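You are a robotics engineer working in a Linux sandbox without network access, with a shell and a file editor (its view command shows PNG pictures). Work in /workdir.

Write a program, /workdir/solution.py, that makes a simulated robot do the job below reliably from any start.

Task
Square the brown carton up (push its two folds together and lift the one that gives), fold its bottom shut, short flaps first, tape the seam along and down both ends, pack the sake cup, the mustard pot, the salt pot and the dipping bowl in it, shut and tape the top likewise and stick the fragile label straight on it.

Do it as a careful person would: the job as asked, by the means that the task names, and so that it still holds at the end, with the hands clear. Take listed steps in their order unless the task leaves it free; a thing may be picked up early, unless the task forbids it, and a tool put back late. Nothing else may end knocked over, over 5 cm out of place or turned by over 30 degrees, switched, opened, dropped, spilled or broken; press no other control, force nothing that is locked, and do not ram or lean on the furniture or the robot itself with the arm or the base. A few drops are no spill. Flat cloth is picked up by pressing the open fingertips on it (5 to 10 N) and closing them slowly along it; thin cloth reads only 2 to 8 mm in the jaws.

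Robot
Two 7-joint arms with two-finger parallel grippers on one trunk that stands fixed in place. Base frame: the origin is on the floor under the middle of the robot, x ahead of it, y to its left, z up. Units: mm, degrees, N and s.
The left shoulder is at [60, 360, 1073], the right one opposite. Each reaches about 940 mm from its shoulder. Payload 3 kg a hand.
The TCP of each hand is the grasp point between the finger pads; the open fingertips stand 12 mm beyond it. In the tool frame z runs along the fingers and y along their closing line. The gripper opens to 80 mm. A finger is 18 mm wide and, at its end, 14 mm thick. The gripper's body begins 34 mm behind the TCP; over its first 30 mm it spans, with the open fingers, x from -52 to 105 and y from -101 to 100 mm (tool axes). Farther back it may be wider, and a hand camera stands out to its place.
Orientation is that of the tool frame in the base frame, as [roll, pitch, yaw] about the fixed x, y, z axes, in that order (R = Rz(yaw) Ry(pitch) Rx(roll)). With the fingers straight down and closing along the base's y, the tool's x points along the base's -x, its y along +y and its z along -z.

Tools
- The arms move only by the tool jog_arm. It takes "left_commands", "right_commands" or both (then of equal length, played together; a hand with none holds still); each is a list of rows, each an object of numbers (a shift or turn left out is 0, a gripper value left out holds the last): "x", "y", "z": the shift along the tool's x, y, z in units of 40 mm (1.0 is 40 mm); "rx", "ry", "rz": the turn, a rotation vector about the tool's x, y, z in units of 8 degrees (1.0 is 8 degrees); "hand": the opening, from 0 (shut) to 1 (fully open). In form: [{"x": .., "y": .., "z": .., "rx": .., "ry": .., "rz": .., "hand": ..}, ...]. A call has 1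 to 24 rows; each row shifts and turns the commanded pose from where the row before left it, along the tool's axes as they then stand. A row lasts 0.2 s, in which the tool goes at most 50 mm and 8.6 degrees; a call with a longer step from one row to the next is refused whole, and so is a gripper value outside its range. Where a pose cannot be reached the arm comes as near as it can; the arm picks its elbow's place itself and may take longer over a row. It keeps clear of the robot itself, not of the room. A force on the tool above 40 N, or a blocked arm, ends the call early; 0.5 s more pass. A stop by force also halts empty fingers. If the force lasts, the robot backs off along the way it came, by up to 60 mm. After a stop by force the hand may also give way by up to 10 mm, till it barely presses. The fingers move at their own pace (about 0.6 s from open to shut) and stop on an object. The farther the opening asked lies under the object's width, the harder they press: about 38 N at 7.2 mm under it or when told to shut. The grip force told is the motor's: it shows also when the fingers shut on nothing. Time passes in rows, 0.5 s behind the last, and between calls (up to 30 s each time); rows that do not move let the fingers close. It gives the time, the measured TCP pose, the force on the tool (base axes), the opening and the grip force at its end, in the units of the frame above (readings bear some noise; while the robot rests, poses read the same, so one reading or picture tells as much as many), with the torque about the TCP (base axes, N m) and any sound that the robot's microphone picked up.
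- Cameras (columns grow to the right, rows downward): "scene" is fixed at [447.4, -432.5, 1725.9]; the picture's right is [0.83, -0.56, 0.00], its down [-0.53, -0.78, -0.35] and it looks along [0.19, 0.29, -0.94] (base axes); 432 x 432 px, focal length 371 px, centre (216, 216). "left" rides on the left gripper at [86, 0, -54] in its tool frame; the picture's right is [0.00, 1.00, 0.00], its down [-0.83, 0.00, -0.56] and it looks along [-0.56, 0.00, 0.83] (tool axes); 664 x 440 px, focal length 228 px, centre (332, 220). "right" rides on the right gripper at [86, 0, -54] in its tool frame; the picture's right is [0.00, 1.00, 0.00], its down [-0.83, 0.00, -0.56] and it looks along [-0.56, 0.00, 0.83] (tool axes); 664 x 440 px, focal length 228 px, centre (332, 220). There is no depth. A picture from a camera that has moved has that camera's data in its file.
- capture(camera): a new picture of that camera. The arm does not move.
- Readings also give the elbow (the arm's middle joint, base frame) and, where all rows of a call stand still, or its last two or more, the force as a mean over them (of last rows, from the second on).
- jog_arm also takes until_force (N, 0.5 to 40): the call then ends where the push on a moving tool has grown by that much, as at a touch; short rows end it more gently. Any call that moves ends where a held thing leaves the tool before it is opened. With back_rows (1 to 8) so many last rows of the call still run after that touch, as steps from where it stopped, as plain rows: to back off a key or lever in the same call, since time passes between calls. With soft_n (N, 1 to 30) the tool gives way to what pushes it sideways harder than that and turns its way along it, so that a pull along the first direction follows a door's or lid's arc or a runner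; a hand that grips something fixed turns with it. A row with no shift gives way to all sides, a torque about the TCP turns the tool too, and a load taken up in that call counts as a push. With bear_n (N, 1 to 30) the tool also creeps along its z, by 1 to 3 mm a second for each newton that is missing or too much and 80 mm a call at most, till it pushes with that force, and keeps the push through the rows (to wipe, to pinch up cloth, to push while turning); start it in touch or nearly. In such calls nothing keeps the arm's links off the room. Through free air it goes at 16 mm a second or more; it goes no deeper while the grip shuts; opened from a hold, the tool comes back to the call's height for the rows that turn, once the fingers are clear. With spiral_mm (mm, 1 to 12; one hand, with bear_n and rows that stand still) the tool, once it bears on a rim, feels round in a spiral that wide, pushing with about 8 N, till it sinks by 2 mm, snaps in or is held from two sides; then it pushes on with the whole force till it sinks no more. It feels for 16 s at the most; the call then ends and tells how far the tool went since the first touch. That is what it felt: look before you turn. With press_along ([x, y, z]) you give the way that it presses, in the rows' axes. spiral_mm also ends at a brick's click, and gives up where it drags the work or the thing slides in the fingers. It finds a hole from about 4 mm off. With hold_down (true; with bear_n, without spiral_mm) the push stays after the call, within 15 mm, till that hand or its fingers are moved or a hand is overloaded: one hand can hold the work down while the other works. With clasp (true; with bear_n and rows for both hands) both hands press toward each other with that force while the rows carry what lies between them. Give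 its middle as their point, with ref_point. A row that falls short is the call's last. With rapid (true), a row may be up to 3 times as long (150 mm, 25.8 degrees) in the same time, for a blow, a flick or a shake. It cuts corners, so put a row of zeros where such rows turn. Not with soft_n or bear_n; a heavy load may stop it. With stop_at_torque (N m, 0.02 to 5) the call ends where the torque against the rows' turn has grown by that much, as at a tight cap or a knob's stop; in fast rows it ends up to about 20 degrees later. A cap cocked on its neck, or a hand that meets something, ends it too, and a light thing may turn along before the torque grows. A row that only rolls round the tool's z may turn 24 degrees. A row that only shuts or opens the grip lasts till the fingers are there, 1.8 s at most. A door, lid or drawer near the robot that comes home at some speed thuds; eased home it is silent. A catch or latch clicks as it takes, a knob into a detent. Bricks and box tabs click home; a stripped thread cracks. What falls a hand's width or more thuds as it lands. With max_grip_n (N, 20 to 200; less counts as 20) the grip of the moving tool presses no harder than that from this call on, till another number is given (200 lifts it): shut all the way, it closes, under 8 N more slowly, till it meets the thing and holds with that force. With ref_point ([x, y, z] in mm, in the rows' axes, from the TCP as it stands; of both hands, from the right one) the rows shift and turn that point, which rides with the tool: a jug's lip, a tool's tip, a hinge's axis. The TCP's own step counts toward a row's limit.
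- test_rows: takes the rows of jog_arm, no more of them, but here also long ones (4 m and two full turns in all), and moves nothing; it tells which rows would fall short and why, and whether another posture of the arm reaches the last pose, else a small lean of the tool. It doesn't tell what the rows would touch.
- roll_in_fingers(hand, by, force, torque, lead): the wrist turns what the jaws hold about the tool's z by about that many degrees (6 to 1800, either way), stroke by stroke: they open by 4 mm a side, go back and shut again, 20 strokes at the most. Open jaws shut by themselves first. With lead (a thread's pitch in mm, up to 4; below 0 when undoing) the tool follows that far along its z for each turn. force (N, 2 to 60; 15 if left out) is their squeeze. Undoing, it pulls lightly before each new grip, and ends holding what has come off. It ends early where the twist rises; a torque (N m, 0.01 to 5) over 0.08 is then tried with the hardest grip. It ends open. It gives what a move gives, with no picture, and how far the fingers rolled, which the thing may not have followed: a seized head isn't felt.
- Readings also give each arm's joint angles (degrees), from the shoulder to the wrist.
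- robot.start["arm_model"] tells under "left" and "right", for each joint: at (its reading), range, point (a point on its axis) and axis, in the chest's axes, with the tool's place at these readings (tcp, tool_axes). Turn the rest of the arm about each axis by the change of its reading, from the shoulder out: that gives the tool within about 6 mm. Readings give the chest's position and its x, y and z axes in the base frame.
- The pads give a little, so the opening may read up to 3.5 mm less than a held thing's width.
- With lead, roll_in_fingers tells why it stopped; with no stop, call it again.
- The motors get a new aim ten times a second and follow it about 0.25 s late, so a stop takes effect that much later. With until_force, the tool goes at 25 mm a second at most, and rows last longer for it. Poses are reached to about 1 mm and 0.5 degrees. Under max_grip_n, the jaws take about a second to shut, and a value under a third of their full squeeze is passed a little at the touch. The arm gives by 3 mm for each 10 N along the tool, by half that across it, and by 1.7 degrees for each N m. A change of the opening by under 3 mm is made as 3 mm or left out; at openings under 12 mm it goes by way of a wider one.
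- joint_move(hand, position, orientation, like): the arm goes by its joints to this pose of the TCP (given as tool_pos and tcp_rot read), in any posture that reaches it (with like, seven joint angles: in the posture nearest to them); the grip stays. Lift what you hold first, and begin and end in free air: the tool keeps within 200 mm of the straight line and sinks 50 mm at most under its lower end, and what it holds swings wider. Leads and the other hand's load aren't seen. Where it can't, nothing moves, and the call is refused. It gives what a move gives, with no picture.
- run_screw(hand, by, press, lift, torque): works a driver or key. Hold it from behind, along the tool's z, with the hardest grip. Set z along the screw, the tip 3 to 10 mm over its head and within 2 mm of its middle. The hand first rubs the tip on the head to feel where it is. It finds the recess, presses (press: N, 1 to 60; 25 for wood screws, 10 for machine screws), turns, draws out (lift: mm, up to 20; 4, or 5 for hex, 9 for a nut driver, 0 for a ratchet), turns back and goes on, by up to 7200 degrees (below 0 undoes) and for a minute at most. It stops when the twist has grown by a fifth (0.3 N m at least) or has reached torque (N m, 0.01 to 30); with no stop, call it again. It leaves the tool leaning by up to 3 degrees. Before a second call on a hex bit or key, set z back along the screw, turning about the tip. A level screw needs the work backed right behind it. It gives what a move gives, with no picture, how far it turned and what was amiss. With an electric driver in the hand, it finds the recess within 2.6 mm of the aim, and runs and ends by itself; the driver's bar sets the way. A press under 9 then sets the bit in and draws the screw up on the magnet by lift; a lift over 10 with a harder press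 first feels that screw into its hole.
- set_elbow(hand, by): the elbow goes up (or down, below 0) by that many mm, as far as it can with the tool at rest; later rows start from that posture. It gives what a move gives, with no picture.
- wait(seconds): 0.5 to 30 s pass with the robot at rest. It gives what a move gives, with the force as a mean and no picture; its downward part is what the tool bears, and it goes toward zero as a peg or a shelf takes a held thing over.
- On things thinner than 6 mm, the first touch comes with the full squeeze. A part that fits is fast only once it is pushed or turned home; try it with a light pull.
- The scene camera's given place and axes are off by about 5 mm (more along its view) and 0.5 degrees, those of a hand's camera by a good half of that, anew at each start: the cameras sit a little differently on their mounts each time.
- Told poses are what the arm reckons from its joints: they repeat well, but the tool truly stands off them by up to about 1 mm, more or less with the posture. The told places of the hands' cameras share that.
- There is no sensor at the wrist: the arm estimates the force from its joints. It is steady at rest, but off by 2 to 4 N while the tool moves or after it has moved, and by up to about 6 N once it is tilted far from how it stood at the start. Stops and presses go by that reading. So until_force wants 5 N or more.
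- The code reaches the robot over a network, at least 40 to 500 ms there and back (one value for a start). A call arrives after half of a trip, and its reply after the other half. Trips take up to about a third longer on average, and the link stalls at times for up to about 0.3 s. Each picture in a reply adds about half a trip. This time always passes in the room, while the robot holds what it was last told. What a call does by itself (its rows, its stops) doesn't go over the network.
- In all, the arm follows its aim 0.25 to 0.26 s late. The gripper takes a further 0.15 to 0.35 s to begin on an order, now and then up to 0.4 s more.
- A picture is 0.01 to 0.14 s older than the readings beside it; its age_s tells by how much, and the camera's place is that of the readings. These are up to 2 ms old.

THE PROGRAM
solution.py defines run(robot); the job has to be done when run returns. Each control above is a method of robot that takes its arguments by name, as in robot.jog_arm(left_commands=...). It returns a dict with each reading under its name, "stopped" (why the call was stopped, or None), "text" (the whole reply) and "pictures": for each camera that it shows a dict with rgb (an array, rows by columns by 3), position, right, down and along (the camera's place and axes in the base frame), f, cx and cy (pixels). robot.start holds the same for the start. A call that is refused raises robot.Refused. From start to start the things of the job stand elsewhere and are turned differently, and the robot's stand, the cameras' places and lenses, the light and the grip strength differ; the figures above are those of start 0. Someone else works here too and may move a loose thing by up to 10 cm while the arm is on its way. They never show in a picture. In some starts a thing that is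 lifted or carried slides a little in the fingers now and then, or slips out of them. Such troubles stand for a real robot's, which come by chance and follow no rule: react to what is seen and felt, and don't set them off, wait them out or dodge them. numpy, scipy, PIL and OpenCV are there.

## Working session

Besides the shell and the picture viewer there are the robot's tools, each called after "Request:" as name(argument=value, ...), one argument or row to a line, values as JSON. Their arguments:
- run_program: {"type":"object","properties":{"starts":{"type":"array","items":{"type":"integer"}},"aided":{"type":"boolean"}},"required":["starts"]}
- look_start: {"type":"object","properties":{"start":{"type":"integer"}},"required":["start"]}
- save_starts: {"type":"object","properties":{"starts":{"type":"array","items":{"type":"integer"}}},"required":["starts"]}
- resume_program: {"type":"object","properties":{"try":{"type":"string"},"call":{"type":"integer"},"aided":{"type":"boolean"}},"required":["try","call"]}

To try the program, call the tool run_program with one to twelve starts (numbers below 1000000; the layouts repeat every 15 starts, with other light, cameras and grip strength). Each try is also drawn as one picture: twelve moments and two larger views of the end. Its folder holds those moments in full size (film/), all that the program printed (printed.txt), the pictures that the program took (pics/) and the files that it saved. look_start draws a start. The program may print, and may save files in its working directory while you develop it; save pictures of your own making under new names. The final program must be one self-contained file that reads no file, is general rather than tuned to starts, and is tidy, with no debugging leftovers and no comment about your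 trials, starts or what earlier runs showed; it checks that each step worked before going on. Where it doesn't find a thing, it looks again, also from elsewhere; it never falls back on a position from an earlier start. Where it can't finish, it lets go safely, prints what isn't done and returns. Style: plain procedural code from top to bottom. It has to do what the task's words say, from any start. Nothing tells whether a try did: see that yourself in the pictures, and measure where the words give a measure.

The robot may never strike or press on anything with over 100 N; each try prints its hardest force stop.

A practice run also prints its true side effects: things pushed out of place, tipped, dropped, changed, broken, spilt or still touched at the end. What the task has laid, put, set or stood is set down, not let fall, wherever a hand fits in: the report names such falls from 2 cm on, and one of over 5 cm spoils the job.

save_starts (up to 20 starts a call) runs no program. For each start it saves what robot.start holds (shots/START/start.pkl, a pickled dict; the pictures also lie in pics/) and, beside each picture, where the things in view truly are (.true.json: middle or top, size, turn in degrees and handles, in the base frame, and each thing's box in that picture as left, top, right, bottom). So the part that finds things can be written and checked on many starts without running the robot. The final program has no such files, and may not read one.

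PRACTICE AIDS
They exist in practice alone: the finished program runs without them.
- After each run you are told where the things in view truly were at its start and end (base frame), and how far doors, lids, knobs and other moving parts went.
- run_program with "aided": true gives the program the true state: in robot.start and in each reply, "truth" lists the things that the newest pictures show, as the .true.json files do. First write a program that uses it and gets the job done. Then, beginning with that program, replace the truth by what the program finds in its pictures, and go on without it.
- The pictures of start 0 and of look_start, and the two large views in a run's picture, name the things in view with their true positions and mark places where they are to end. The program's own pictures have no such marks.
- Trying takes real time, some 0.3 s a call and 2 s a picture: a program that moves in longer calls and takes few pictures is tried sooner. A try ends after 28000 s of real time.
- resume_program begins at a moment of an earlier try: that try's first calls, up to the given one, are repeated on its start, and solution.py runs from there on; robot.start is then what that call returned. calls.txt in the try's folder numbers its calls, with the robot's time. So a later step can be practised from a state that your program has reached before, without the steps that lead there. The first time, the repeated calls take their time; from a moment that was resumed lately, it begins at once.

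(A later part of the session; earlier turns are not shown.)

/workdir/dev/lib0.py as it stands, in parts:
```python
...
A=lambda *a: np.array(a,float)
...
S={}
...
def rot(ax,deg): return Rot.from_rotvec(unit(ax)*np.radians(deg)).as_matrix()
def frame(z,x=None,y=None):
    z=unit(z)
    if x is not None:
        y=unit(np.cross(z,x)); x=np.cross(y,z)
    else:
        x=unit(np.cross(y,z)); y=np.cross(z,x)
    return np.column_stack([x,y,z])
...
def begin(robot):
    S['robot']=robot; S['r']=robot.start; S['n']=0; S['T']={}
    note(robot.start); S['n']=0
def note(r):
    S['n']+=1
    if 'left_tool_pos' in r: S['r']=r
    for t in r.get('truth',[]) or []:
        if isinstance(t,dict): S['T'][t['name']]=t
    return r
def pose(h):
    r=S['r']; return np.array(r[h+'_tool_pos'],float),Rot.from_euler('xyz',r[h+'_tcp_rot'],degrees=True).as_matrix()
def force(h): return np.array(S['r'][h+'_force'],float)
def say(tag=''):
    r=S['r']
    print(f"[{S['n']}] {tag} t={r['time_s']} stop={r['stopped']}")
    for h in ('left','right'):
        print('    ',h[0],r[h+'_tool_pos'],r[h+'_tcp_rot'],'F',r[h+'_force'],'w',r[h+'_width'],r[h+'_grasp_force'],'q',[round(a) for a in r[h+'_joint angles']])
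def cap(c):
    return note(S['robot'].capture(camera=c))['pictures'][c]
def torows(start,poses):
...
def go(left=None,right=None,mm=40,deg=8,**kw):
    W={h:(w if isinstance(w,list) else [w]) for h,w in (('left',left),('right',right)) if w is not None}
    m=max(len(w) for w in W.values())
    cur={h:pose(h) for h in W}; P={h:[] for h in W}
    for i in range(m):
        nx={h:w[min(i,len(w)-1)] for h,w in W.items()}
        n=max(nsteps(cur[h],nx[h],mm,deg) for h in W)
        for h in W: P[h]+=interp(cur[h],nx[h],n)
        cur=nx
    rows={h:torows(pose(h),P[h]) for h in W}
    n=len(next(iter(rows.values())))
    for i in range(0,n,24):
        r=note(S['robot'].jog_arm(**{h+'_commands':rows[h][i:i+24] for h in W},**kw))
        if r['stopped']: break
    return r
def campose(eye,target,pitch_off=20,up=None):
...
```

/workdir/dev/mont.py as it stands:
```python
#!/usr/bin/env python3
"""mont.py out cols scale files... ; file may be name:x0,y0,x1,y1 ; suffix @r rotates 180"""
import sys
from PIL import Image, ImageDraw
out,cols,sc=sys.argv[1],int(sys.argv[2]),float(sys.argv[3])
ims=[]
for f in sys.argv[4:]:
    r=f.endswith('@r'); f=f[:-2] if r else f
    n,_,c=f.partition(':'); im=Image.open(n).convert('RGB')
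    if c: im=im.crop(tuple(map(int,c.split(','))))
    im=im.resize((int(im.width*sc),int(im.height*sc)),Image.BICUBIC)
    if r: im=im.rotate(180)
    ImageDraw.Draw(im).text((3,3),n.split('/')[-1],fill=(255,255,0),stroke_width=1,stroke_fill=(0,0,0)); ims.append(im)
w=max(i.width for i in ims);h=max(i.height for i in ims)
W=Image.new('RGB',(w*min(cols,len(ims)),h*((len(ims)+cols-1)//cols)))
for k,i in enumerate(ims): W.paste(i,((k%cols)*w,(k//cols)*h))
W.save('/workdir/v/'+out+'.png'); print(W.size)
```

View /workdir/v/a.png

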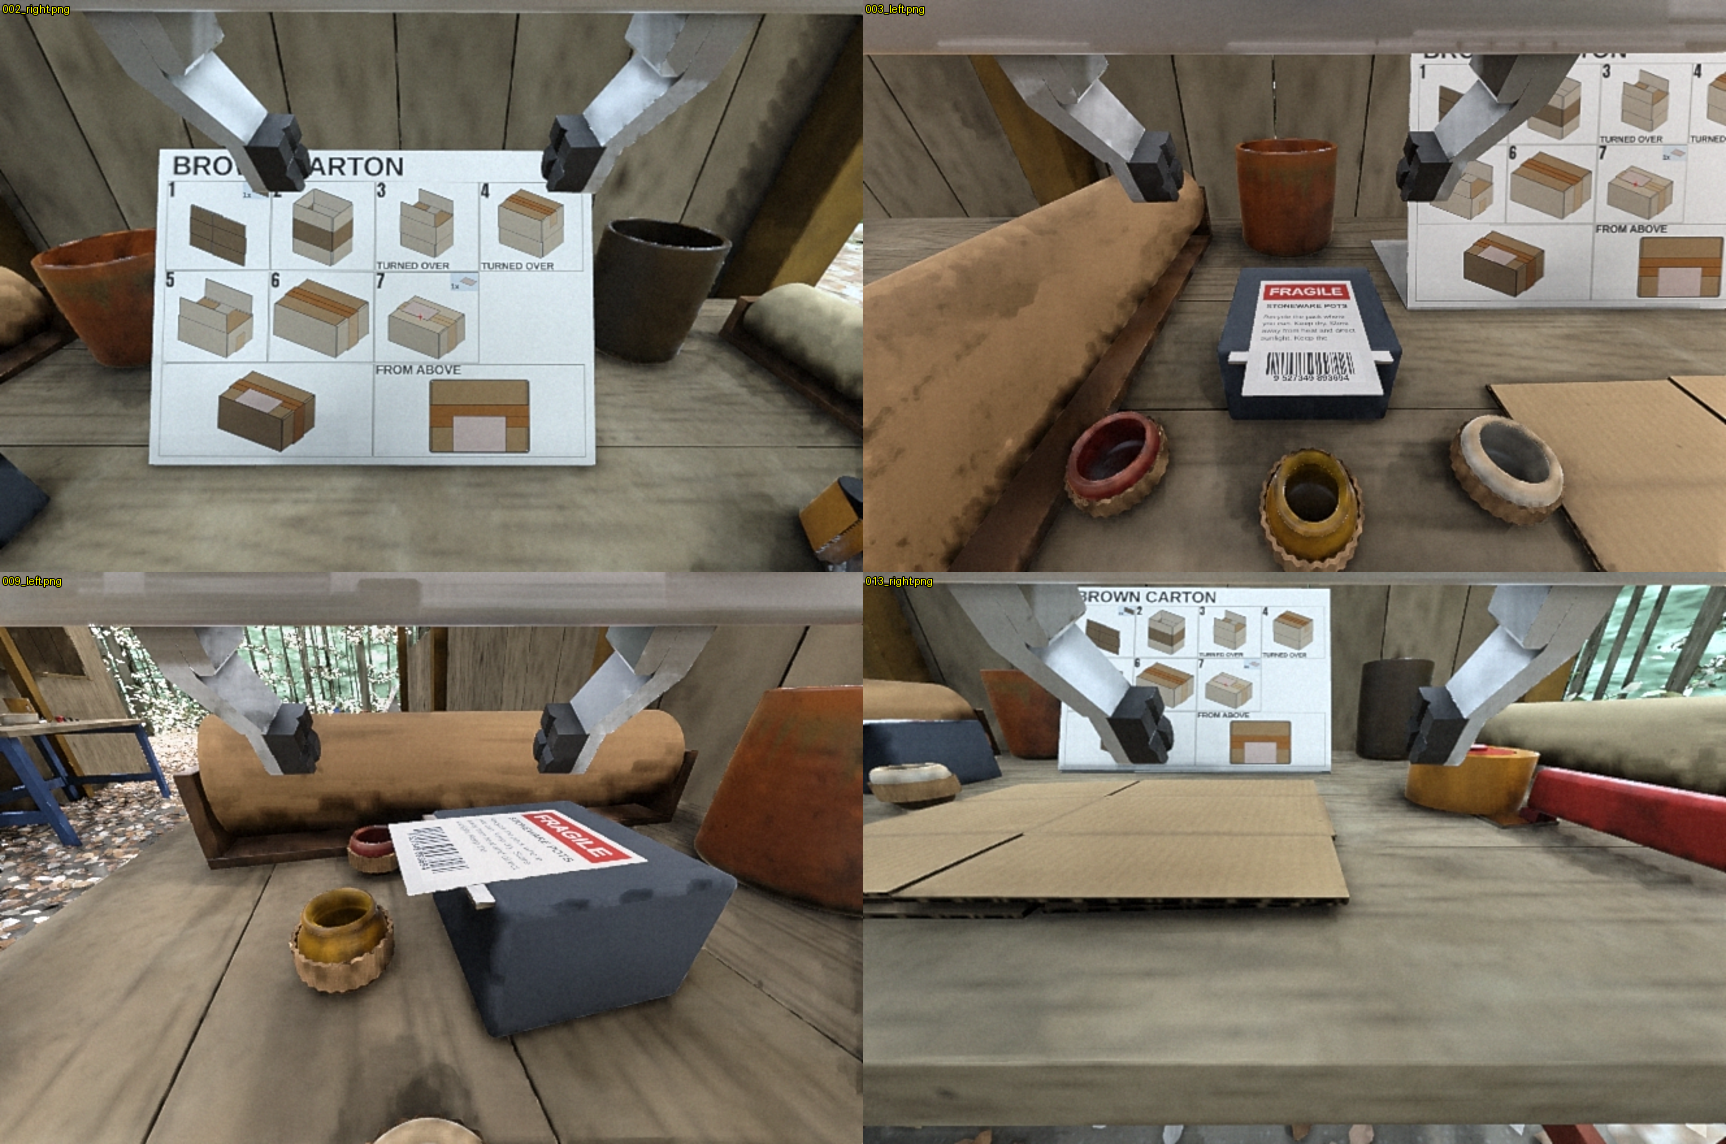

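View /workdir/v/b.png

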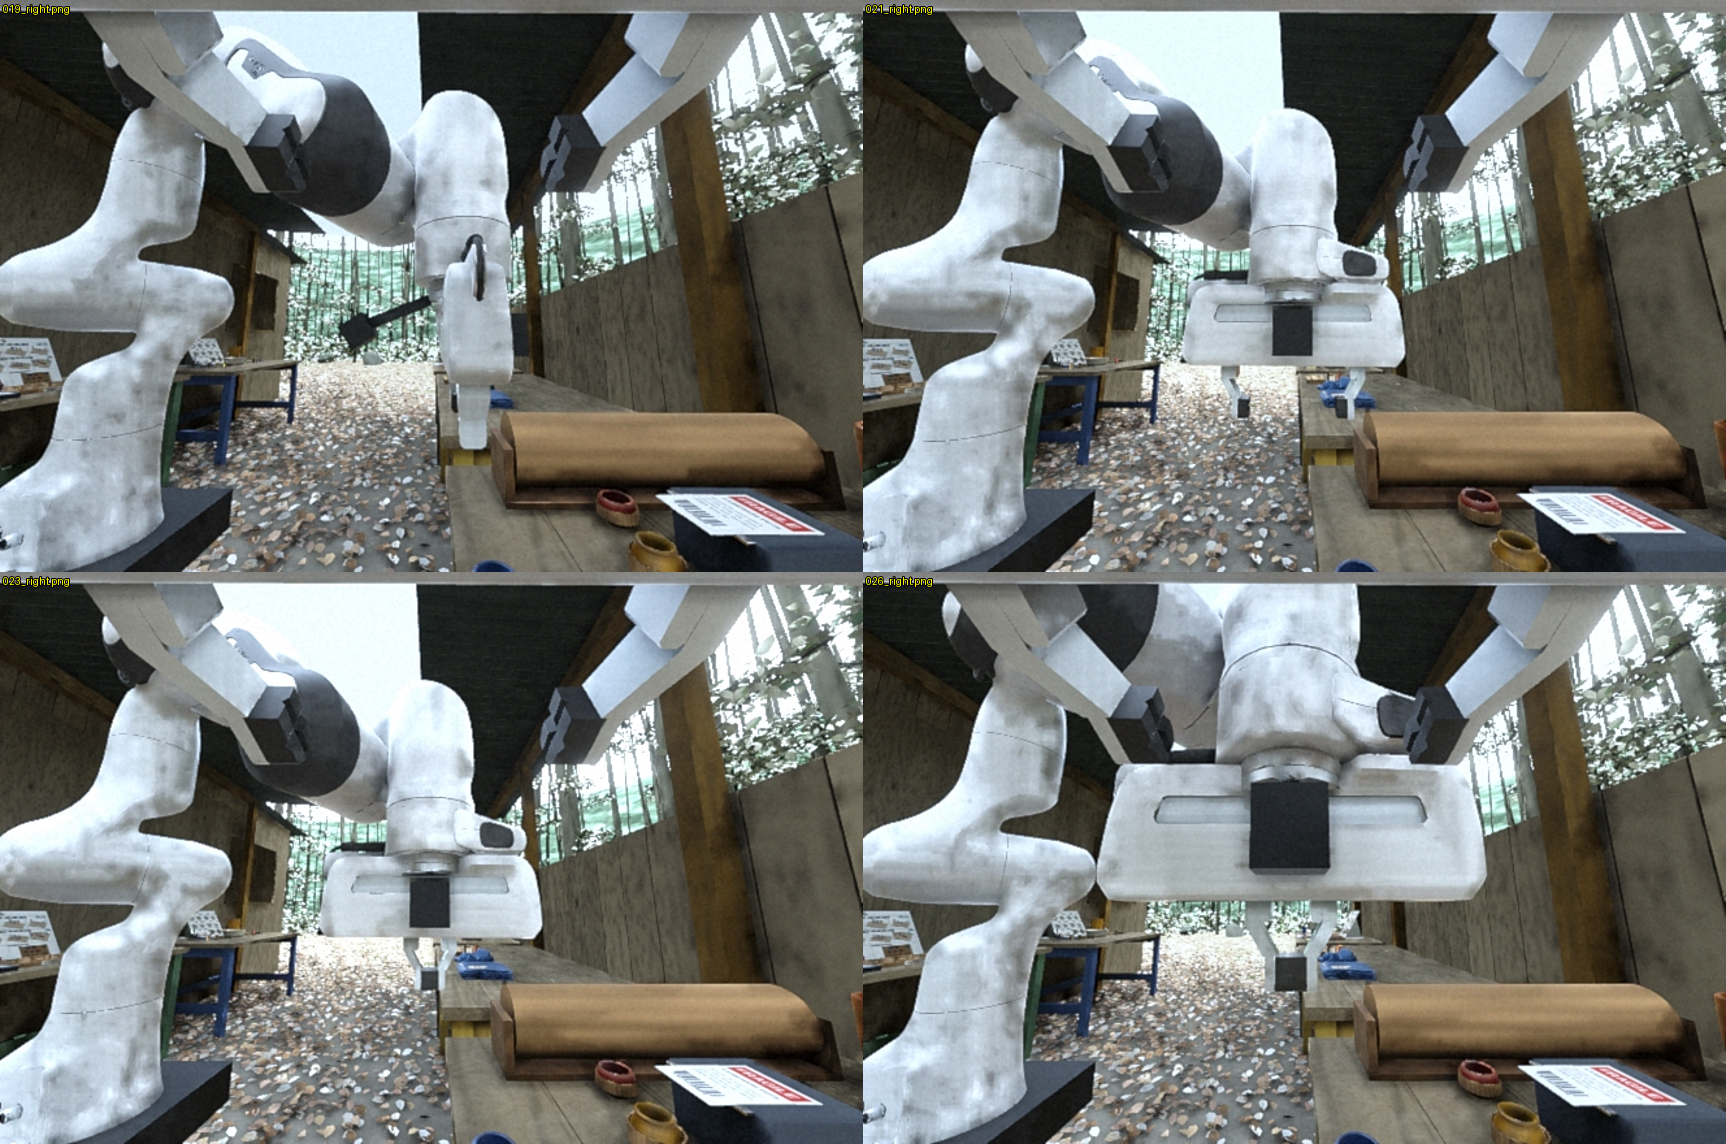

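```bash
cd /workdir/runs/003_start4/pics; ../../../dev/mont.py a 1 4 005_right.png:180,60,570,330@r
```

```text
(1560, 1080)
```

View /workdir/v/a.png

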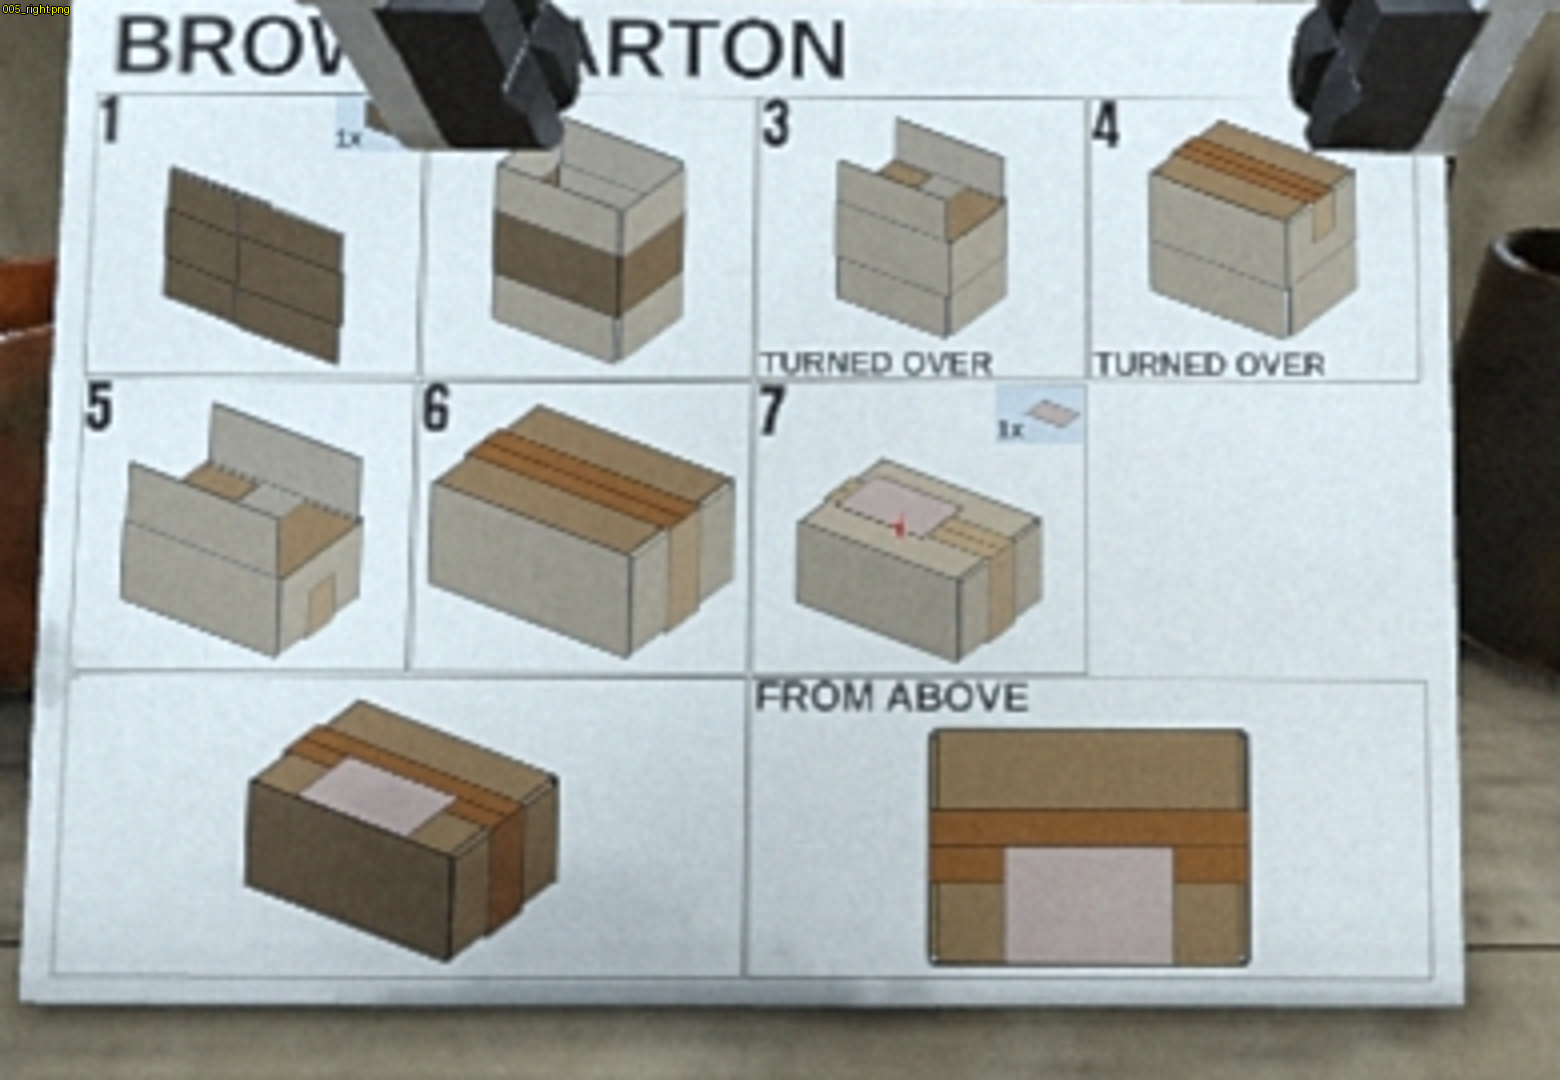

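```bash
cd /workdir/dev && python3 - <<'EOF'
s=open('lib0.py').read()
s=s.replace('''def cap(c):''','''KNOWN=('stopped','text','time_s','pictures','truth','chest position','chest axes')
def extra(r):
    return [l for l in r['text'].split('\\n') if not (l.startswith(('time_s','left_','right_','chest')) or 'joints allow' in l)]
def brief(tag='',hs='lr'):
    r=S['r']; s=f"[{S['n']}] {tag} t={r['time_s']:.0f}"
    for h in ('left','right'):
        if h[0] in hs: s+=f" {h[0].upper()}{r[h+'_tool_pos']} F{r[h+'_force']} w{r[h+'_width']}"
    print(s,r['stopped'] or '',*extra(r))
def cstate():
    T={t['name']:t for t in S['r'].get('truth',[])}
    s='      '
    for n,t in sorted(T.items()):
        if n=='brown carton': s+=f"C{t['centre']} yaw{t['yaw']} tilt{t['tilt']} "
        elif n=='brown carton inside': s+=f"in{t['top']}/{t['yaw']} "
        elif n.startswith('brown carton'): s+=''.join(w[0] for w in n.split()[2:])+f"={t['now']:.0f} "
    print(s)
def cap(c):''')
open('lib0.py','w').write(s)
EOF
cat > e2.py <<'EOF'
def run(robot):
    begin(robot)
    t=S['T']['brown carton']; c=A(*t['centre']); c[2]=740
    u=rot(Z,t['yaw'])@X; v=np.cross(Z,u)
    RL=frame(-Z*np.cos(.2)+u*np.sin(.2),x=-u); RR=frame(-Z,x=u)
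    pl=c-u*(105+16)+Z*15.5; piv=c+u*105+Z*3
    pr=piv+u*(150+25)+Z*10.5
    go(left=(pl+Z*80,RL,40),right=(pr+Z*80,RR,40)); say()
    for i in range(3):
        note(robot.jog_arm(right_commands=[{'x':0}])); brief('zero')
    go(left=(pl,RL,40),right=(pr,RR,40),mm=20); brief('down')
    cap('left');cap('right')
    go(right=(pr-u*40,RR),mm=3,until_force=10); brief('touch'); cstate()
    for i in range(2):
        note(robot.jog_arm(right_commands=[{'x':0}]*2)); brief('zero')
    cap('scene')
    p0=pose('right')[0]
    def arc(a): return p0+u*150*(np.cos(np.radians(a))-1)+Z*150*(np.sin(np.radians(a))-np.sin(np.radians(2)))
    for a in (6,12,20,30,45,60,70):
        go(right=(arc(a)-u*2,RR),mm=6); brief(f'arc {a}'); cstate()
    cap('scene'); cstate()
    go(right=(pose('right')[0]+u*120+Z*20,RR),mm=10); brief('off'); cstate()
    note(robot.wait(seconds=5)); cstate()
    cap('scene'); cstate()
EOF
./mk lib0.py e2.py
```

```text
built
```

Request:
run_program(
  starts=[13],
  aided=true,
)

```text
start 13: the program ran to its end; ended at 37 s after 22 calls; force stops 2, the hardest at 46 N; side effects: none; picture: runs/004_start13/film.png
truly, at the start (base frame, mm): brown carton middle [731.0, -73.0, 742.0], turned -93.0 degrees; sake cup middle [625.0, 235.0, 760.0], turned 134.0 degrees; brown carton inside top [686.0, -71.0, 818.0], turned -93.0 degrees; mustard pot middle [718.0, 243.0, 761.0], turned -49.0 degrees; salt pot middle [894.0, 91.0, 759.0], turned -24.0 degrees; dipping bowl middle [649.0, 121.0, 757.0], turned 172.0 degrees; fragile label middle [862.0, 282.0, 815.0], turned -81.0 degrees; brown carton back bottom flap middle [634.0, -218.0, 751.0], turned to 0.0 degrees (shut 90.0, open 0.0); brown carton front bottom flap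 middle [642.0, -68.0, 742.0], turned to 0.0 degrees (shut 90.0, open 0.0); brown carton left bottom flap middle [648.0, -39.0, 748.0], turned to 0.0 degrees (shut 90.0, open 0.0); brown carton back wall middle [723.0, -223.0, 751.0], turned to 178.0 degrees (shut 90.0, open 0.0); brown carton left wall middle [733.0, -43.0, 748.0], turned to 2.0 degrees (shut 90.0, open 0.0); brown carton back top flap middle [811.0, -228.0, 751.0], turned to 0.0 degrees (shut 90.0, open 0.0); label feeder middle [887.0, 286.0, 777.0], turned -81.0 degrees; brown carton left top flap middle [817.0, -48.0, 748.0], turned to 0.0 degrees (shut 90.0, open 0.0); brown carton front top flap middle [820.0, -78.0, 742.0], turned to 0.0 degrees (shut 90.0, open 0.0)
truly, at the end (base frame, mm): brown carton middle [738.0, -34.0, 742.0], turned -93.0 degrees; sake cup middle [625.0, 235.0, 760.0], turned 134.0 degrees; brown carton inside top [693.0, -31.0, 818.0], turned -93.0 degrees; mustard pot middle [718.0, 243.0, 761.0], turned -49.0 degrees; salt pot middle [894.0, 91.0, 759.0], turned -24.0 degrees; dipping bowl middle [649.0, 121.0, 757.0], turned 172.0 degrees; fragile label middle [862.0, 282.0, 815.0], turned -81.0 degrees; brown carton left wall middle [740.0, -4.0, 748.0], turned to 2.0 degrees (shut 90.0, open 0.0); brown carton left top flap middle [824.0, -9.0, 748.0], turned to 0.2 degrees (shut 90.0, open 0.0); brown carton left bottom flap middle [655.0, 1.0, 748.0], turned to 0.2 degrees (shut 90.0, open 0.0); brown carton front top flap middle [827.0, -39.0, 742.0], turned to 0.1 degrees (shut 90.0, open 0.0); brown carton front bottom flap middle [649.0, -28.0, 742.0], turned to 0.1 degrees (shut 90.0, open 0.0); red tape gun middle [821.0, -478.0, 769.0], turned 1.0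 degrees; brown carton right wall middle [727.0, -214.0, 744.0], turned to 2.0 degrees (shut 90.0, open 0.0); label feeder middle [887.0, 286.0, 777.0], turned -81.0 degrees; brown carton right top flap middle [812.0, -218.0, 744.0], turned to -0.1 degrees (shut 90.0, open 0.0)
truly, parts that move: brown carton back bottom flap turns from 90 (shut) to 0 (open) degrees: 0 at the start, 0 to 0 on the way, 0 at the end; brown carton front bottom flap turns from 90 (shut) to 0 (open) degrees: 0 at the start, 0 to 0.1 on the way, 0.1 at the end; brown carton left bottom flap turns from 90 (shut) to 0 (open) degrees: 0 at the start, 0 to 0.2 on the way, 0.2 at the end; brown carton back wall turns from 90 (shut) to 0 (open) degrees: 178 at the start, 178 to 178 on the way, 178 at the end; brown carton left wall turns from 90 (shut) to 0 (open) degrees: 2 at the start, 2 to 2.1 on the way, 2 at the end; brown carton back top flap turns from 90 (shut) to 0 (open) degrees: 0 at the start, 0 to 0.5 on the way, 0.5 at the end; brown carton left top flap turns from 90 (shut) to 0 (open) degrees: 0 at the start, 0 to 0.2 on the way, 0.2 at the end; brown carton front top flap turns from 90 (shut) to 0 (open) degrees: 0 at the start, 0 to 0.1 on the way, 0.1 at the end
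.1 
      C[733.0, -59.0, 755.0] yaw-93.0 tilt7 bbf=0 btf=0 bw=178 ftf=0 in[689.0, -46.0, 831.0]/-93.0 lbf=0 ltf=0 lw=2 rbf=-0 rtf=-0 rw=2 
[15] arc 30 t=22 L[740.8, 60.4, 754.3] F[0.3, 16.3, 0.8] w40.1 R[720.7, -310.9, 825.6] F[0.0, -20.6, 4.2] w40.1 
      C[734.0, -53.0, 762.0] yaw-93.0 tilt11 btf=0 bw=178 fbf=-0 ftf=0 in[690.0, -36.0, 838.0]/-93.0 lbf=0 ltf=0 lw=2 rbf=-0 rtf=-0 rw=2 
[16] arc 45 t=24 L[741.6, 68.7, 754.1] F[0.0, 3.6, 0.8] w40.1 R[721.5, -296.2, 856.1] F[-1.3, -4.8, 0.3] w40.1 stopped in row 7 (right hand): the force on the tool passed its limit at 42 N (the readings are from after the stop); the commanded pose is now the measured one stops so far: 1, the hardest at 42 N stopped in row 7 (right hand): the force on the tool passed its limit at 42 N (the readings are from after the stop); the commanded pose is now the measured one
      C[735.0, -44.0, 771.0] yaw-93.0 tilt16 bbf=0 btf=0 bw=178 fbf=-0 ftf=0 lbf=0 ltf=0 lw=2 rbf=-0 rtf=-0 rw=2 
[17] arc 60 t=26 L[745.3, 83.6, 753.8] F[0.0, 29.5, 1.3] w40.1 R[724.9, -270.2, 885.6] F[-1.1, -36.9, 14.0] w40.1  stops so far: 1, the hardest at 42 N
      C[739.0, -26.0, 779.0] yaw-93.0 tilt21 bbf=0 btf=0 bw=178 fbf=-0 ftf=0 lbf=0 ltf=0 lw=2 rbf=-0 rtf=-0 rw=2 
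[18] arc 70 t=28 L[744.9, 83.3, 753.8] F[0.3, 0.1, -1.0] w40.1 R[725.5, -267.8, 884.9] F[-0.5, -1.1, 0.7] w40.1 stopped in row 2 (right hand): the force on the tool passed its limit at 46 N (the readings are from after the stop); the commanded pose is now the measured one stops so far: 2, the hardest at 46 N stopped in row 2 (right hand): the force on the tool passed its limit at 46 N (the readings are from after the stop); the commanded pose is now the measured one
      C[738.0, -34.0, 742.0] yaw-93.0 tilt0 btf=0 bw=178 fbf=0 ftf=0 in[693.0, -31.0, 819.0]/-93.0 lbf=0 ltf=0 lw=2 rbf=-0 rtf=-0 rw=2 
      C[738.0, -34.0, 742.0] yaw-93.0 tilt0 btf=0 bw=178 fbf=0 ftf=0 in[693.0, -31.0, 819.0]/-93.0 lbf=0 ltf=0 lw=2 rbf=-0 rtf=-0 rw=2 
[20] off t=31 L[745.4, 84.5, 753.5] F[0.2, 0.4, -1.6] w40.1 R[718.7, -388.7, 906.0] F[-0.7, -0.7, 1.2] w40.1  stops so far: 2, the hardest at 46 N
      C[738.0, -34.0, 742.0] yaw-93.0 tilt0 fbf=0 ftf=0 in[693.0, -31.0, 818.0]/-93.0 lbf=0 ltf=0 lw=2 rbf=-0 rtf=-0 rw=2 
      C[738.0, -34.0, 742.0] yaw-93.0 tilt0 fbf=0 ftf=0 in[693.0, -31.0, 818.0]/-93.0 lbf=0 ltf=0 lw=2 rbf=-0 rtf=-0 rw=2 
      C[738.0, -34.0, 742.0] yaw-93.0 tilt0 fbf=0 ftf=0 in[693.0, -31.0, 818.0]/-93.0 lbf=0 ltf=0 lw=2 rbf=-0 rtf=-0 rw=2
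```

```bash
cd /workdir/runs/004_start13; head -24 printed.txt | cut -c1-420
```

```text
[1]  t=3.8 stop=None
     l [737.4, 49.1, 836.3] [179.7, 11.4, 87.0] F [-0.8, -1.1, -1.5] w 40.1 0.1 q [9, 51, 18, 80, -4, 47, -70]
     r [716.8, -352.0, 833.4] [179.9, -0.1, -93.0] F [0.3, -2.5, 1.2] w 40.1 0.0 q [-5, 37, 6, 102, -6, 41, -83]
[2] zero t=6 L[737.3, 49.0, 836.2] F[-0.8, -1.0, -1.6] w40.1 R[716.7, -352.0, 833.5] F[0.3, -2.8, 1.1] w40.1 
[3] zero t=6 L[737.3, 49.0, 836.2] F[-0.8, -1.0, -1.6] w40.1 R[716.7, -351.9, 833.5] F[0.3, -2.8, 1.1] w40.1 
[4] zero t=7 L[737.3, 48.9, 836.2] F[-0.8, -1.0, -1.7] w40.1 R[716.7, -351.9, 833.5] F[0.3, -2.7, 1.0] w40.1 
[5] down t=10 L[737.4, 46.1, 754.9] F[-0.5, -0.2, -1.1] w40.1 R[716.5, -352.8, 753.6] F[-1.0, -1.9, 0.3] w40.1 
[8] touch t=14 L[738.6, 52.1, 754.6] F[0.2, 0.4, -0.2] w40.1 R[718.3, -327.6, 753.5] F[0.1, -2.2, 1.8] w40.1 stopped in row 12 (right hand): the force on the tool changed by as much as was asked; the commanded pose now lies on the row's line, as far along as the tool got stopped in row 12 (right hand): the force on the tool changed by as much as was asked; the commanded pose now lies on the row's line, as far along a
      C[732.0, -64.0, 742.0] yaw-93.0 tilt0 bbf=0 btf=0 bw=178 in[688.0, -61.0, 819.0]/-93.0 lbf=0 ltf=0 lw=2 rbf=-0 rtf=-0 rw=2 
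[9] zero t=15 L[738.5, 52.0, 754.4] F[0.2, 0.2, -0.3] w40.1 R[718.3, -327.7, 753.6] F[0.2, -1.9, 1.9] w40.1 
[10] zero t=16 L[738.5, 52.0, 754.5] F[0.2, 0.0, -0.2] w40.1 R[718.3, -327.7, 753.6] F[0.2, -1.8, 1.9] w40.1 
[12] arc 6 t=17 L[738.8, 53.4, 754.4] F[-0.2, 2.4, -0.2] w40.1 R[718.0, -326.3, 764.2] F[-0.2, -4.0, 1.0] w40.1 
      C[732.0, -62.0, 745.0] yaw-93.0 tilt2 bbf=0 btf=0 bw=178 ftf=0 in[688.0, -58.0, 821.0]/-93.0 lbf=0 ltf=0 lw=2 rbf=-0 rtf=-0 rw=2 
[13] arc 12 t=19 L[739.2, 54.7, 754.2] F[-1.1, 5.3, 1.3] w40.1 R[718.5, -323.9, 779.4] F[0.6, -6.4, 1.6] w40.1 
      C[732.0, -61.0, 749.0] yaw-93.0 tilt4 bbf=0 btf=0 bw=178 ftf=0 in[688.0, -53.0, 826.0]/-93.0 lbf=0 ltf=0 lw=2 rbf=-0 rtf=-0 rw=2 
[14] arc 20 t=20 L[739.7, 56.5, 754.2] F[0.1, 9.1, 0.2] w40.1 R[718.8, -319.6, 799.7] F[0.3, -10.5, 1.1] w40.1 
      C[733.0, -59.0, 755.0] yaw-93.0 tilt7 bbf=0 btf=0 bw=178 ftf=0 in[689.0, -46.0, 831.0]/-93.0 lbf=0 ltf=0 lw=2 rbf=-0 rtf=-0 rw=2 
[15] arc 30 t=22 L[740.8, 60.4, 754.3] F[0.3, 16.3, 0.8] w40.1 R[720.7, -310.9, 825.6] F[0.0, -20.6, 4.2] w40.1 
      C[734.0, -53.0, 762.0] yaw-93.0 tilt11 btf=0 bw=178 fbf=-0 ftf=0 in[690.0, -36.0, 838.0]/-93.0 lbf=0 ltf=0 lw=2 rbf=-0 rtf=-0 rw=2 
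[16] arc 45 t=24 L[741.6, 68.7, 754.1] F[0.0, 3.6, 0.8] w40.1 R[721.5, -296.2, 856.1] F[-1.3, -4.8, 0.3] w40.1 stopped in row 7 (right hand): the force on the tool passed its limit at 42 N (the readings are from after the stop); the commanded pose is now the measured one stops so far: 1, the hardest at 42 N stopped in row 7 (right hand): the force on the tool passed its limit at 42 N (the readings are from after the 
      C[735.0, -44.0, 771.0] yaw-93.0 tilt16 bbf=0 btf=0 bw=178 fbf=-0 ftf=0 lbf=0 ltf=0 lw=2 rbf=-0 rtf=-0 rw=2 
[17] arc 60 t=26 L[745.3, 83.6, 753.8] F[0.0, 29.5, 1.3] w40.1 R[724.9, -270.2, 885.6] F[-1.1, -36.9, 14.0] w40.1  stops so far: 1, the hardest at 42 N
      C[739.0, -26.0, 779.0] yaw-93.0 tilt21 bbf=0 btf=0 bw=178 fbf=-0 ftf=0 lbf=0 ltf=0 lw=2 rbf=-0 rtf=-0 rw=2 
[18] arc 70 t=28 L[744.9, 83.3, 753.8] F[0.3, 0.1, -1.0] w40.1 R[725.5, -267.8, 884.9] F[-0.5, -1.1, 0.7] w40.1 stopped in row 2 (right hand): the force on the tool passed its limit at 46 N (the readings are from after the stop); the commanded pose is now the measured one stops so far: 2, the hardest at 46 N stopped in row 2 (right hand): the force on the tool passed its limit at 46 N (the readings are from after the
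```

```bash
cd /workdir/dev && python3 - <<'EOF'
s=open('lib0.py').read()
s=s.replace("note(robot.start); S['n']=0","note(robot.start); S['n']=0; S['cmd']={h:pose(h) for h in ('left','right')}")
s=s.replace("cur={h:pose(h) for h in W}","cur={h:S['cmd'][h] for h in W}").replace("rows={h:torows(pose(h),P[h]) for h in W}","rows={h:torows(S['cmd'][h],P[h]) for h in W}")
s=s.replace("""        if r['stopped']: break
""","""        if r['stopped'] or 'out of reach' in r['text'] or kw.get('bear_n') or kw.get('soft_n'):
            S['cmd']={h:pose(h) for h in ('left','right')}
            if 'out of reach' in r['text']: print('!!',*extra(r))
            if r['stopped'] or 'out of reach' in r['text']: break
        else:
            for h in W: S['cmd'][h]=P[h][min(i+24,n)-1][:2]
""")
s=s.replace("print(s,r['stopped'] or '',*extra(r))","print(s,*[e[:110] for e in extra(r) if not e.startswith('stops so')])")
s+='''
def cmd(h): return S['cmd'][h]
def rad(a): return np.radians(a)
def cs(a): return np.cos(np.radians(a))
def sn(a): return np.sin(np.radians(a))
'''
open('lib0.py','w').write(s)
EOF
cat > e2.py <<'EOF'
def trial(tl,tr,side,push=26):
    print('=== tilt',tl,tr,side)
    cap('scene')
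    t=S['T']['brown carton']; c=A(*t['centre']); c[2]=740
    u=rot(Z,t['yaw'])@X; v=np.cross(Z,u)
    RL=frame(-Z*cs(tl)+u*sn(tl),x=-u); RR=frame(-Z*cs(tr)-u*sn(tr),x=u)
    pl=c-u*(105+18)+Z*(12*cs(tl)+9*abs(sn(tl))+.5); piv=c+u*105
    pr=piv+u*(150+18)+Z*(12*cs(tr)+9*abs(sn(tr))+1)
    go(left=(pl+Z*40,RL,40),right=(pr+Z*40,RR,40))
    go(left=(pl,RL,40),right=(pr,RR,40),mm=20); brief('down')
    cap('left'); cap('right'); cap('scene')
    for i in range(12):
        f=force('left')@-u
        if f>push-2: break
        d=min(5,(push-f)/2.2)
        pl=pl+u*d; pr=pr-u*d*.7
        go(left=(pl,RL),right=(pr,RR),mm=2)
    brief('push'); cstate()
    for h in (8,20,40):
        if side=='r': go(left=(pl,RL),right=(pr+Z*h-u*h*h/500,RR),mm=4)
        elif side=='l': go(left=(pl+Z*h+u*h*h/500,RL),right=(pr,RR),mm=4)
        else: go(left=(pl+Z*h,RL),right=(pr+Z*h,RR),mm=4)
        brief(f'h {h}'); cstate()
    go(left=(pl,RL),right=(pr,RR),mm=6)
    go(left=[(pl-u*25,RL),(pl-u*25+Z*60,RL)],right=[(pr+u*25,RR),(pr+u*25+Z*60,RR)],mm=10); cstate()
def run(robot):
    begin(robot)
    trial(0,0,'l')
    trial(10,-15,'r')
    trial(10,-15,'l')
    trial(-10,10,'b')
EOF
./mk lib0.py e2.py
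```

```text
built
```

Request:
run_program(
  starts=[13],
  aided=true,
)

```text
start 13: the program ran to its end; ended at 87 s after 69 calls; force stops 0; side effects: none; picture: runs/005_start13/film.png
truly, at the start (base frame, mm): brown carton middle [731.0, -73.0, 742.0], turned -93.0 degrees; sake cup middle [625.0, 235.0, 760.0], turned 134.0 degrees; brown carton inside top [686.0, -71.0, 818.0], turned -93.0 degrees; mustard pot middle [718.0, 243.0, 761.0], turned -49.0 degrees; salt pot middle [894.0, 91.0, 759.0], turned -24.0 degrees; dipping bowl middle [649.0, 121.0, 757.0], turned 172.0 degrees; fragile label middle [862.0, 282.0, 815.0], turned -81.0 degrees; brown carton back bottom flap middle [634.0, -218.0, 751.0], turned to 0.0 degrees (shut 90.0, open 0.0); brown carton front bottom flap middle [642.0, -68.0, 742.0], turned to 0.0 degrees (shut 90.0, open 0.0); brown carton left bottom flap middle [648.0, -39.0, 748.0], turned to 0.0 degrees (shut 90.0, open 0.0); brown carton back wall middle [723.0, -223.0, 751.0], turned to 178.0 degrees (shut 90.0, open 0.0); brown carton left wall middle [733.0, -43.0, 748.0], turned to 2.0 degrees (shut 90.0, open 0.0); brown carton back top flap middle [811.0, -228.0, 751.0], turned to 0.0 degrees (shut 90.0, open 0.0); label feeder middle [887.0, 286.0, 777.0], turned -81.0 degrees; brown carton left top flap middle [817.0, -48.0, 748.0], turned to 0.0 degrees (shut 90.0, open 0.0); brown carton front top flap middle [820.0, -78.0, 742.0], turned to 0.0 degrees (shut 90.0, open 0.0)
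truly, at the end (base frame, mm): brown carton middle [726.0, -87.0, 742.0], turned -93.0 degrees; sake cup middle [625.0, 235.0, 760.0], turned 134.0 degrees; mustard pot middle [718.0, 243.0, 761.0], turned -49.0 degrees; salt pot middle [894.0, 91.0, 759.0], turned -24.0 degrees; dipping bowl middle [649.0, 121.0, 757.0], turned 172.0 degrees; fragile label middle [862.0, 282.0, 815.0], turned -81.0 degrees; brown carton left wall middle [728.0, -57.0, 748.0], turned to 2.0 degrees (shut 90.0, open 0.0); brown carton right wall middle [718.0, -267.0, 744.0], turned to 2.0 degrees (shut 90.0, open 0.0); brown carton back wall middle [719.0, -237.0, 751.0], turned to 178.0 degrees (shut 90.0, open 0.0); brown carton left top flap middle [813.0, -61.0, 748.0], turned to -0.0 degrees (shut 90.0, open 0.0); brown carton left bottom flap middle [643.0, -53.0, 748.0], turned to -0.0 degrees (shut 90.0, open 0.0); brown carton right bottom flap middle [633.0, -263.0, 744.0], turned to -0.0 degrees (shut 90.0, open 0.0); brown carton right top flap middle [803.0, -271.0, 744.0], turned to -0.0 degrees (shut 90.0, open 0.0); brown carton back bottom flap middle [631.0, -233.0, 751.0], turned to -0.0 degrees (shut 90.0, open 0.0); brown carton back top flap middle [808.0, -241.0, 751.0], turned to -0.0 degrees (shut 90.0, open 0.0); brown carton front top flap middle [815.0, -91.0, 742.0], turned to 0.0 degrees (shut 90.0, open 0.0)
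truly, parts that move: brown carton back bottom flap turns from 90 (shut) to 0 (open) degrees: 0 at the start, 0 to 0 on the way, -0 at the end; brown carton front bottom flap turns from 90 (shut) to 0 (open) degrees: 0 at the start, 0 to 0 on the way, 0 at the end; brown carton left bottom flap turns from 90 (shut) to 0 (open) degrees: 0 at the start, 0 to 0 on the way, -0 at the end; brown carton back wall turns from 90 (shut) to 0 (open) degrees: 178 at the start, 167.5 to 178 on the way, 178 at the end; brown carton left wall turns from 90 (shut) to 0 (open) degrees: 2 at the start, 2 to 12.5 on the way, 2 at the end; brown carton back top flap turns from 90 (shut) to 0 (open) degrees: 0 at the start, 0 to 0 on the way, -0 at the end; brown carton left top flap turns from 90 (shut) to 0 (open) degrees: 0 at the start, 0 to 0 on the way, -0 at the end; brown carton front top flap turns from 90 (shut) to 0 (open) degrees: 0 at the start, 0 to 0 on the way, 0 at the end
, 818.0]/-93.0 lbf=-0 ltf=-0 lw=2 rbf=-0 rtf=-0 rw=2 
=== tilt 10 -15 l
[37] down t=48 L[735.1, 42.3, 753.8] F[-1.3, 0.8, 6.7] w40.1 R[714.8, -353.2, 754.4] F[-0.2, -0.9, 3.6] w40.1
[46] push t=57 L[737.9, 29.5, 753.7] F[2.1, 24.1, 4.7] w40.1 R[715.2, -348.7, 754.6] F[-0.3, -25.6, 3.9] w40.1
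      C[729.0, -86.0, 742.0] yaw-93.0 tilt0 bbf=-0 btf=-0 bw=178 ftf=0 in[685.0, -84.0, 819.0]/-93.0 lbf=-0 ltf=-0 lw=2 rbf=-0 rtf=-0 rw=2 
[47] h 8 t=58 L[737.4, 29.5, 758.7] F[0.9, 24.3, -2.0] w40.1 R[715.2, -348.8, 754.5] F[-0.6, -25.7, 4.0] w40.1
      C[729.0, -86.0, 745.0] yaw-93.0 tilt2 bbf=-0 btf=-0 bw=177 ftf=0 in[685.0, -85.0, 821.0]/-93.0 lbf=-0 ltf=-0 lw=3 rbf=-0 rtf=-0 rw=3 
[48] h 20 t=60 L[737.4, 28.6, 770.7] F[2.0, 23.1, -0.2] w40.1 R[715.1, -349.0, 754.5] F[-0.9, -26.1, 4.1] w40.1
      C[729.0, -86.0, 750.0] yaw-93.0 tilt5 bbf=-0 btf=-0 bw=174 ftf=0 in[685.0, -90.0, 827.0]/-93.0 lbf=-0 ltf=-0 lw=6 rbf=-0 rtf=-0 rw=6 
[49] h 40 t=62 L[737.2, 26.0, 792.3] F[0.9, 22.3, 3.3] w40.1 R[714.9, -349.2, 754.4] F[-0.7, -26.4, 4.2] w40.1
      C[729.0, -87.0, 761.0] yaw-93.0 tilt11 bbf=-0 btf=-0 bw=168 ftf=0 in[684.0, -99.0, 836.0]/-93.0 lbf=-0 ltf=-0 lw=12 rbf=-0 rtf=-0 rw=12 
      C[727.0, -85.0, 742.0] yaw-93.0 tilt0 bbf=-0 btf=-0 bw=178 ftf=0 in[683.0, -83.0, 818.0]/-93.0 lbf=-0 ltf=-0 lw=2 rbf=-0 rtf=-0 rw=2 
=== tilt -10 10 b
[54] down t=69 L[733.5, 37.7, 753.8] F[-0.6, 0.4, 4.5] w39.8 R[713.5, -356.8, 754.7] F[0.2, -0.7, -0.3] w40.1
[64] push t=79 L[735.9, 24.9, 754.5] F[2.3, 25.6, 7.2] w40.1 R[713.9, -352.1, 754.6] F[-1.1, -25.0, -0.6] w40.1
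      C[728.0, -87.0, 742.0] yaw-93.0 tilt0 bbf=-0 bw=178 fbf=0 ftf=0 lbf=-0 ltf=-0 lw=2 rbf=-0 rtf=-0 rw=2 
[65] h 8 t=80 L[735.1, 24.9, 757.0] F[3.1, 23.8, -0.3] w39.8 R[714.0, -352.1, 762.6] F[-2.5, -23.9, -0.8] w40.1
      C[727.0, -87.0, 746.0] yaw-93.0 tilt1 bbf=-0 bw=178 fbf=0 ftf=0 lbf=-0 ltf=-0 lw=2 rbf=-0 rtf=-0 rw=2 
[66] h 20 t=81 L[735.2, 25.0, 769.5] F[2.6, 23.0, 0.9] w39.8 R[713.4, -351.8, 774.4] F[-2.6, -24.0, -0.4] w40.1
      C[727.0, -87.0, 758.0] yaw-93.0 tilt1 bbf=-0 bw=178 ftf=0 in[683.0, -84.0, 835.0]/-93.0 lbf=-0 ltf=-0 lw=2 rbf=-0 rtf=-0 rw=2 
[67] h 40 t=83 L[735.0, 25.0, 789.0] F[2.9, 22.6, 0.4] w39.8 R[713.7, -352.2, 794.1] F[-2.5, -23.6, -1.2] w40.1
      C[727.0, -87.0, 778.0] yaw-93.0 tilt1 bbf=-0 bw=178 ftf=0 in[683.0, -84.0, 854.0]/-93.0 lbf=-0 ltf=-0 lw=2 rbf=-0 rtf=-0 rw=2 
      C[726.0, -87.0, 742.0] yaw-93.0 tilt0 bbf=-0 btf=-0 bw=178 ftf=0 lbf=-0 ltf=-0 lw=2 rbf=-0 rtf=-0 rw=2
```

```bash
cd /workdir/runs/005_start13; head -22 printed.txt | cut -c1-220
```

```text
=== tilt 0 0 l
[3] down t=6 L[737.8, 50.2, 752.4] F[0.1, 0.5, 0.0] w40.1 R[717.9, -345.5, 753.1] F[0.6, -2.1, 0.7] w40.1
[12] push t=14 L[739.8, 36.8, 752.5] F[1.0, 25.1, 4.0] w40.1 R[717.8, -340.4, 753.4] F[-1.8, -26.7, 0.8] w40.1
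      C[731.0, -77.0, 742.0] yaw-93.0 tilt0 btf=0 bw=178 ftf=0 in[687.0, -74.0, 818.0]/-93.0 lbf=0 ltf=0 lw=2 rbf=-0 rtf=-0 rw=2 
[13] h 8 t=16 L[739.2, 36.9, 758.4] F[1.0, 24.1, 0.3] w40.1 R[717.9, -340.4, 752.3] F[-1.1, -26.4, -0.4] w40.1
      C[731.0, -77.0, 744.0] yaw-93.0 tilt1 btf=0 bw=177 ftf=0 in[686.0, -76.0, 821.0]/-93.0 lbf=0 ltf=0 lw=3 rbf=-0 rtf=-0 rw=3 
[14] h 20 t=17 L[739.0, 36.2, 771.1] F[1.0, 23.9, 1.9] w40.1 R[717.9, -340.3, 752.3] F[-1.3, -26.7, -0.2] w40.1
      C[731.0, -77.0, 751.0] yaw-93.0 tilt5 btf=0 bw=173 ftf=0 in[686.0, -81.0, 827.0]/-93.0 lbf=0 ltf=0 lw=7 rbf=-0 rtf=-0 rw=7 
[15] h 40 t=19 L[739.5, 33.3, 792.7] F[1.3, 23.7, 3.4] w40.1 R[717.8, -340.5, 752.1] F[-1.4, -27.2, -0.6] w40.1
      C[731.0, -78.0, 761.0] yaw-93.0 tilt11 bbf=0 btf=0 bw=168 in[686.0, -90.0, 837.0]/-93.0 lbf=0 ltf=0 lw=12 rbf=-0 rtf=-0 rw=12 
      C[729.0, -77.0, 742.0] yaw-93.0 tilt0 bbf=0 btf=0 bw=178 in[685.0, -74.0, 818.0]/-93.0 lbf=0 ltf=0 lw=2 rbf=-0 rtf=-0 rw=2 
=== tilt 10 -15 r
[20] down t=27 L[735.1, 45.7, 754.9] F[-0.3, 0.2, -0.7] w40.1 R[714.6, -349.2, 754.7] F[0.3, -0.5, 1.1] w40.1
[29] push t=36 L[738.1, 33.3, 754.4] F[0.3, 25.4, 2.1] w40.1 R[715.5, -344.4, 754.9] F[-1.1, -25.2, 3.4] w40.1
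      C[731.0, -81.0, 742.0] yaw-93.0 tilt0 bbf=0 btf=0 bw=178 ftf=0 in[686.0, -79.0, 818.0]/-93.0 lbf=0 ltf=0 lw=2 rbf=-0 rtf=-0 rw=2 
[30] h 8 t=38 L[738.2, 33.1, 754.4] F[-0.3, 25.7, 2.6] w40.1 R[714.7, -344.1, 762.0] F[-1.6, -25.9, 1.4] w40.1
      C[731.0, -82.0, 744.0] yaw-93.0 tilt1 bbf=0 btf=0 bw=178 ftf=0 in[686.0, -77.0, 821.0]/-93.0 lbf=0 ltf=0 lw=2 rbf=-0 rtf=-0 rw=2 
[31] h 20 t=39 L[738.2, 33.1, 754.4] F[0.2, 25.6, 2.2] w40.1 R[715.0, -343.7, 773.6] F[-1.2, -25.5, 1.5] w40.1
      C[731.0, -82.0, 747.0] yaw-93.0 tilt3 bbf=0 btf=0 bw=178 ftf=0 in[687.0, -75.0, 824.0]/-93.0 lbf=0 ltf=0 lw=2 rbf=-0 rtf=-0 rw=2 
[32] h 40 t=41 L[738.2, 33.4, 754.4] F[1.4, 25.2, 1.2] w40.1 R[715.8, -341.3, 794.2] F[-1.7, -26.8, 3.7] w40.1
      C[731.0, -81.0, 753.0] yaw-93.0 tilt6 bbf=0 btf=0 bw=178 ftf=0 in[687.0, -70.0, 829.0]/-93.0 lbf=0 ltf=0 lw=2 rbf=-0 rtf=-0 rw=2 
      C[729.0, -81.0, 742.0] yaw-93.0 tilt0 bbf=-0 btf=-0 bw=178 ftf=0 in[684.0, -79.0, 818.0]/-93.0 lbf=-0 ltf=-0 lw=2 rbf=-0 rtf=-0 rw=2 
```

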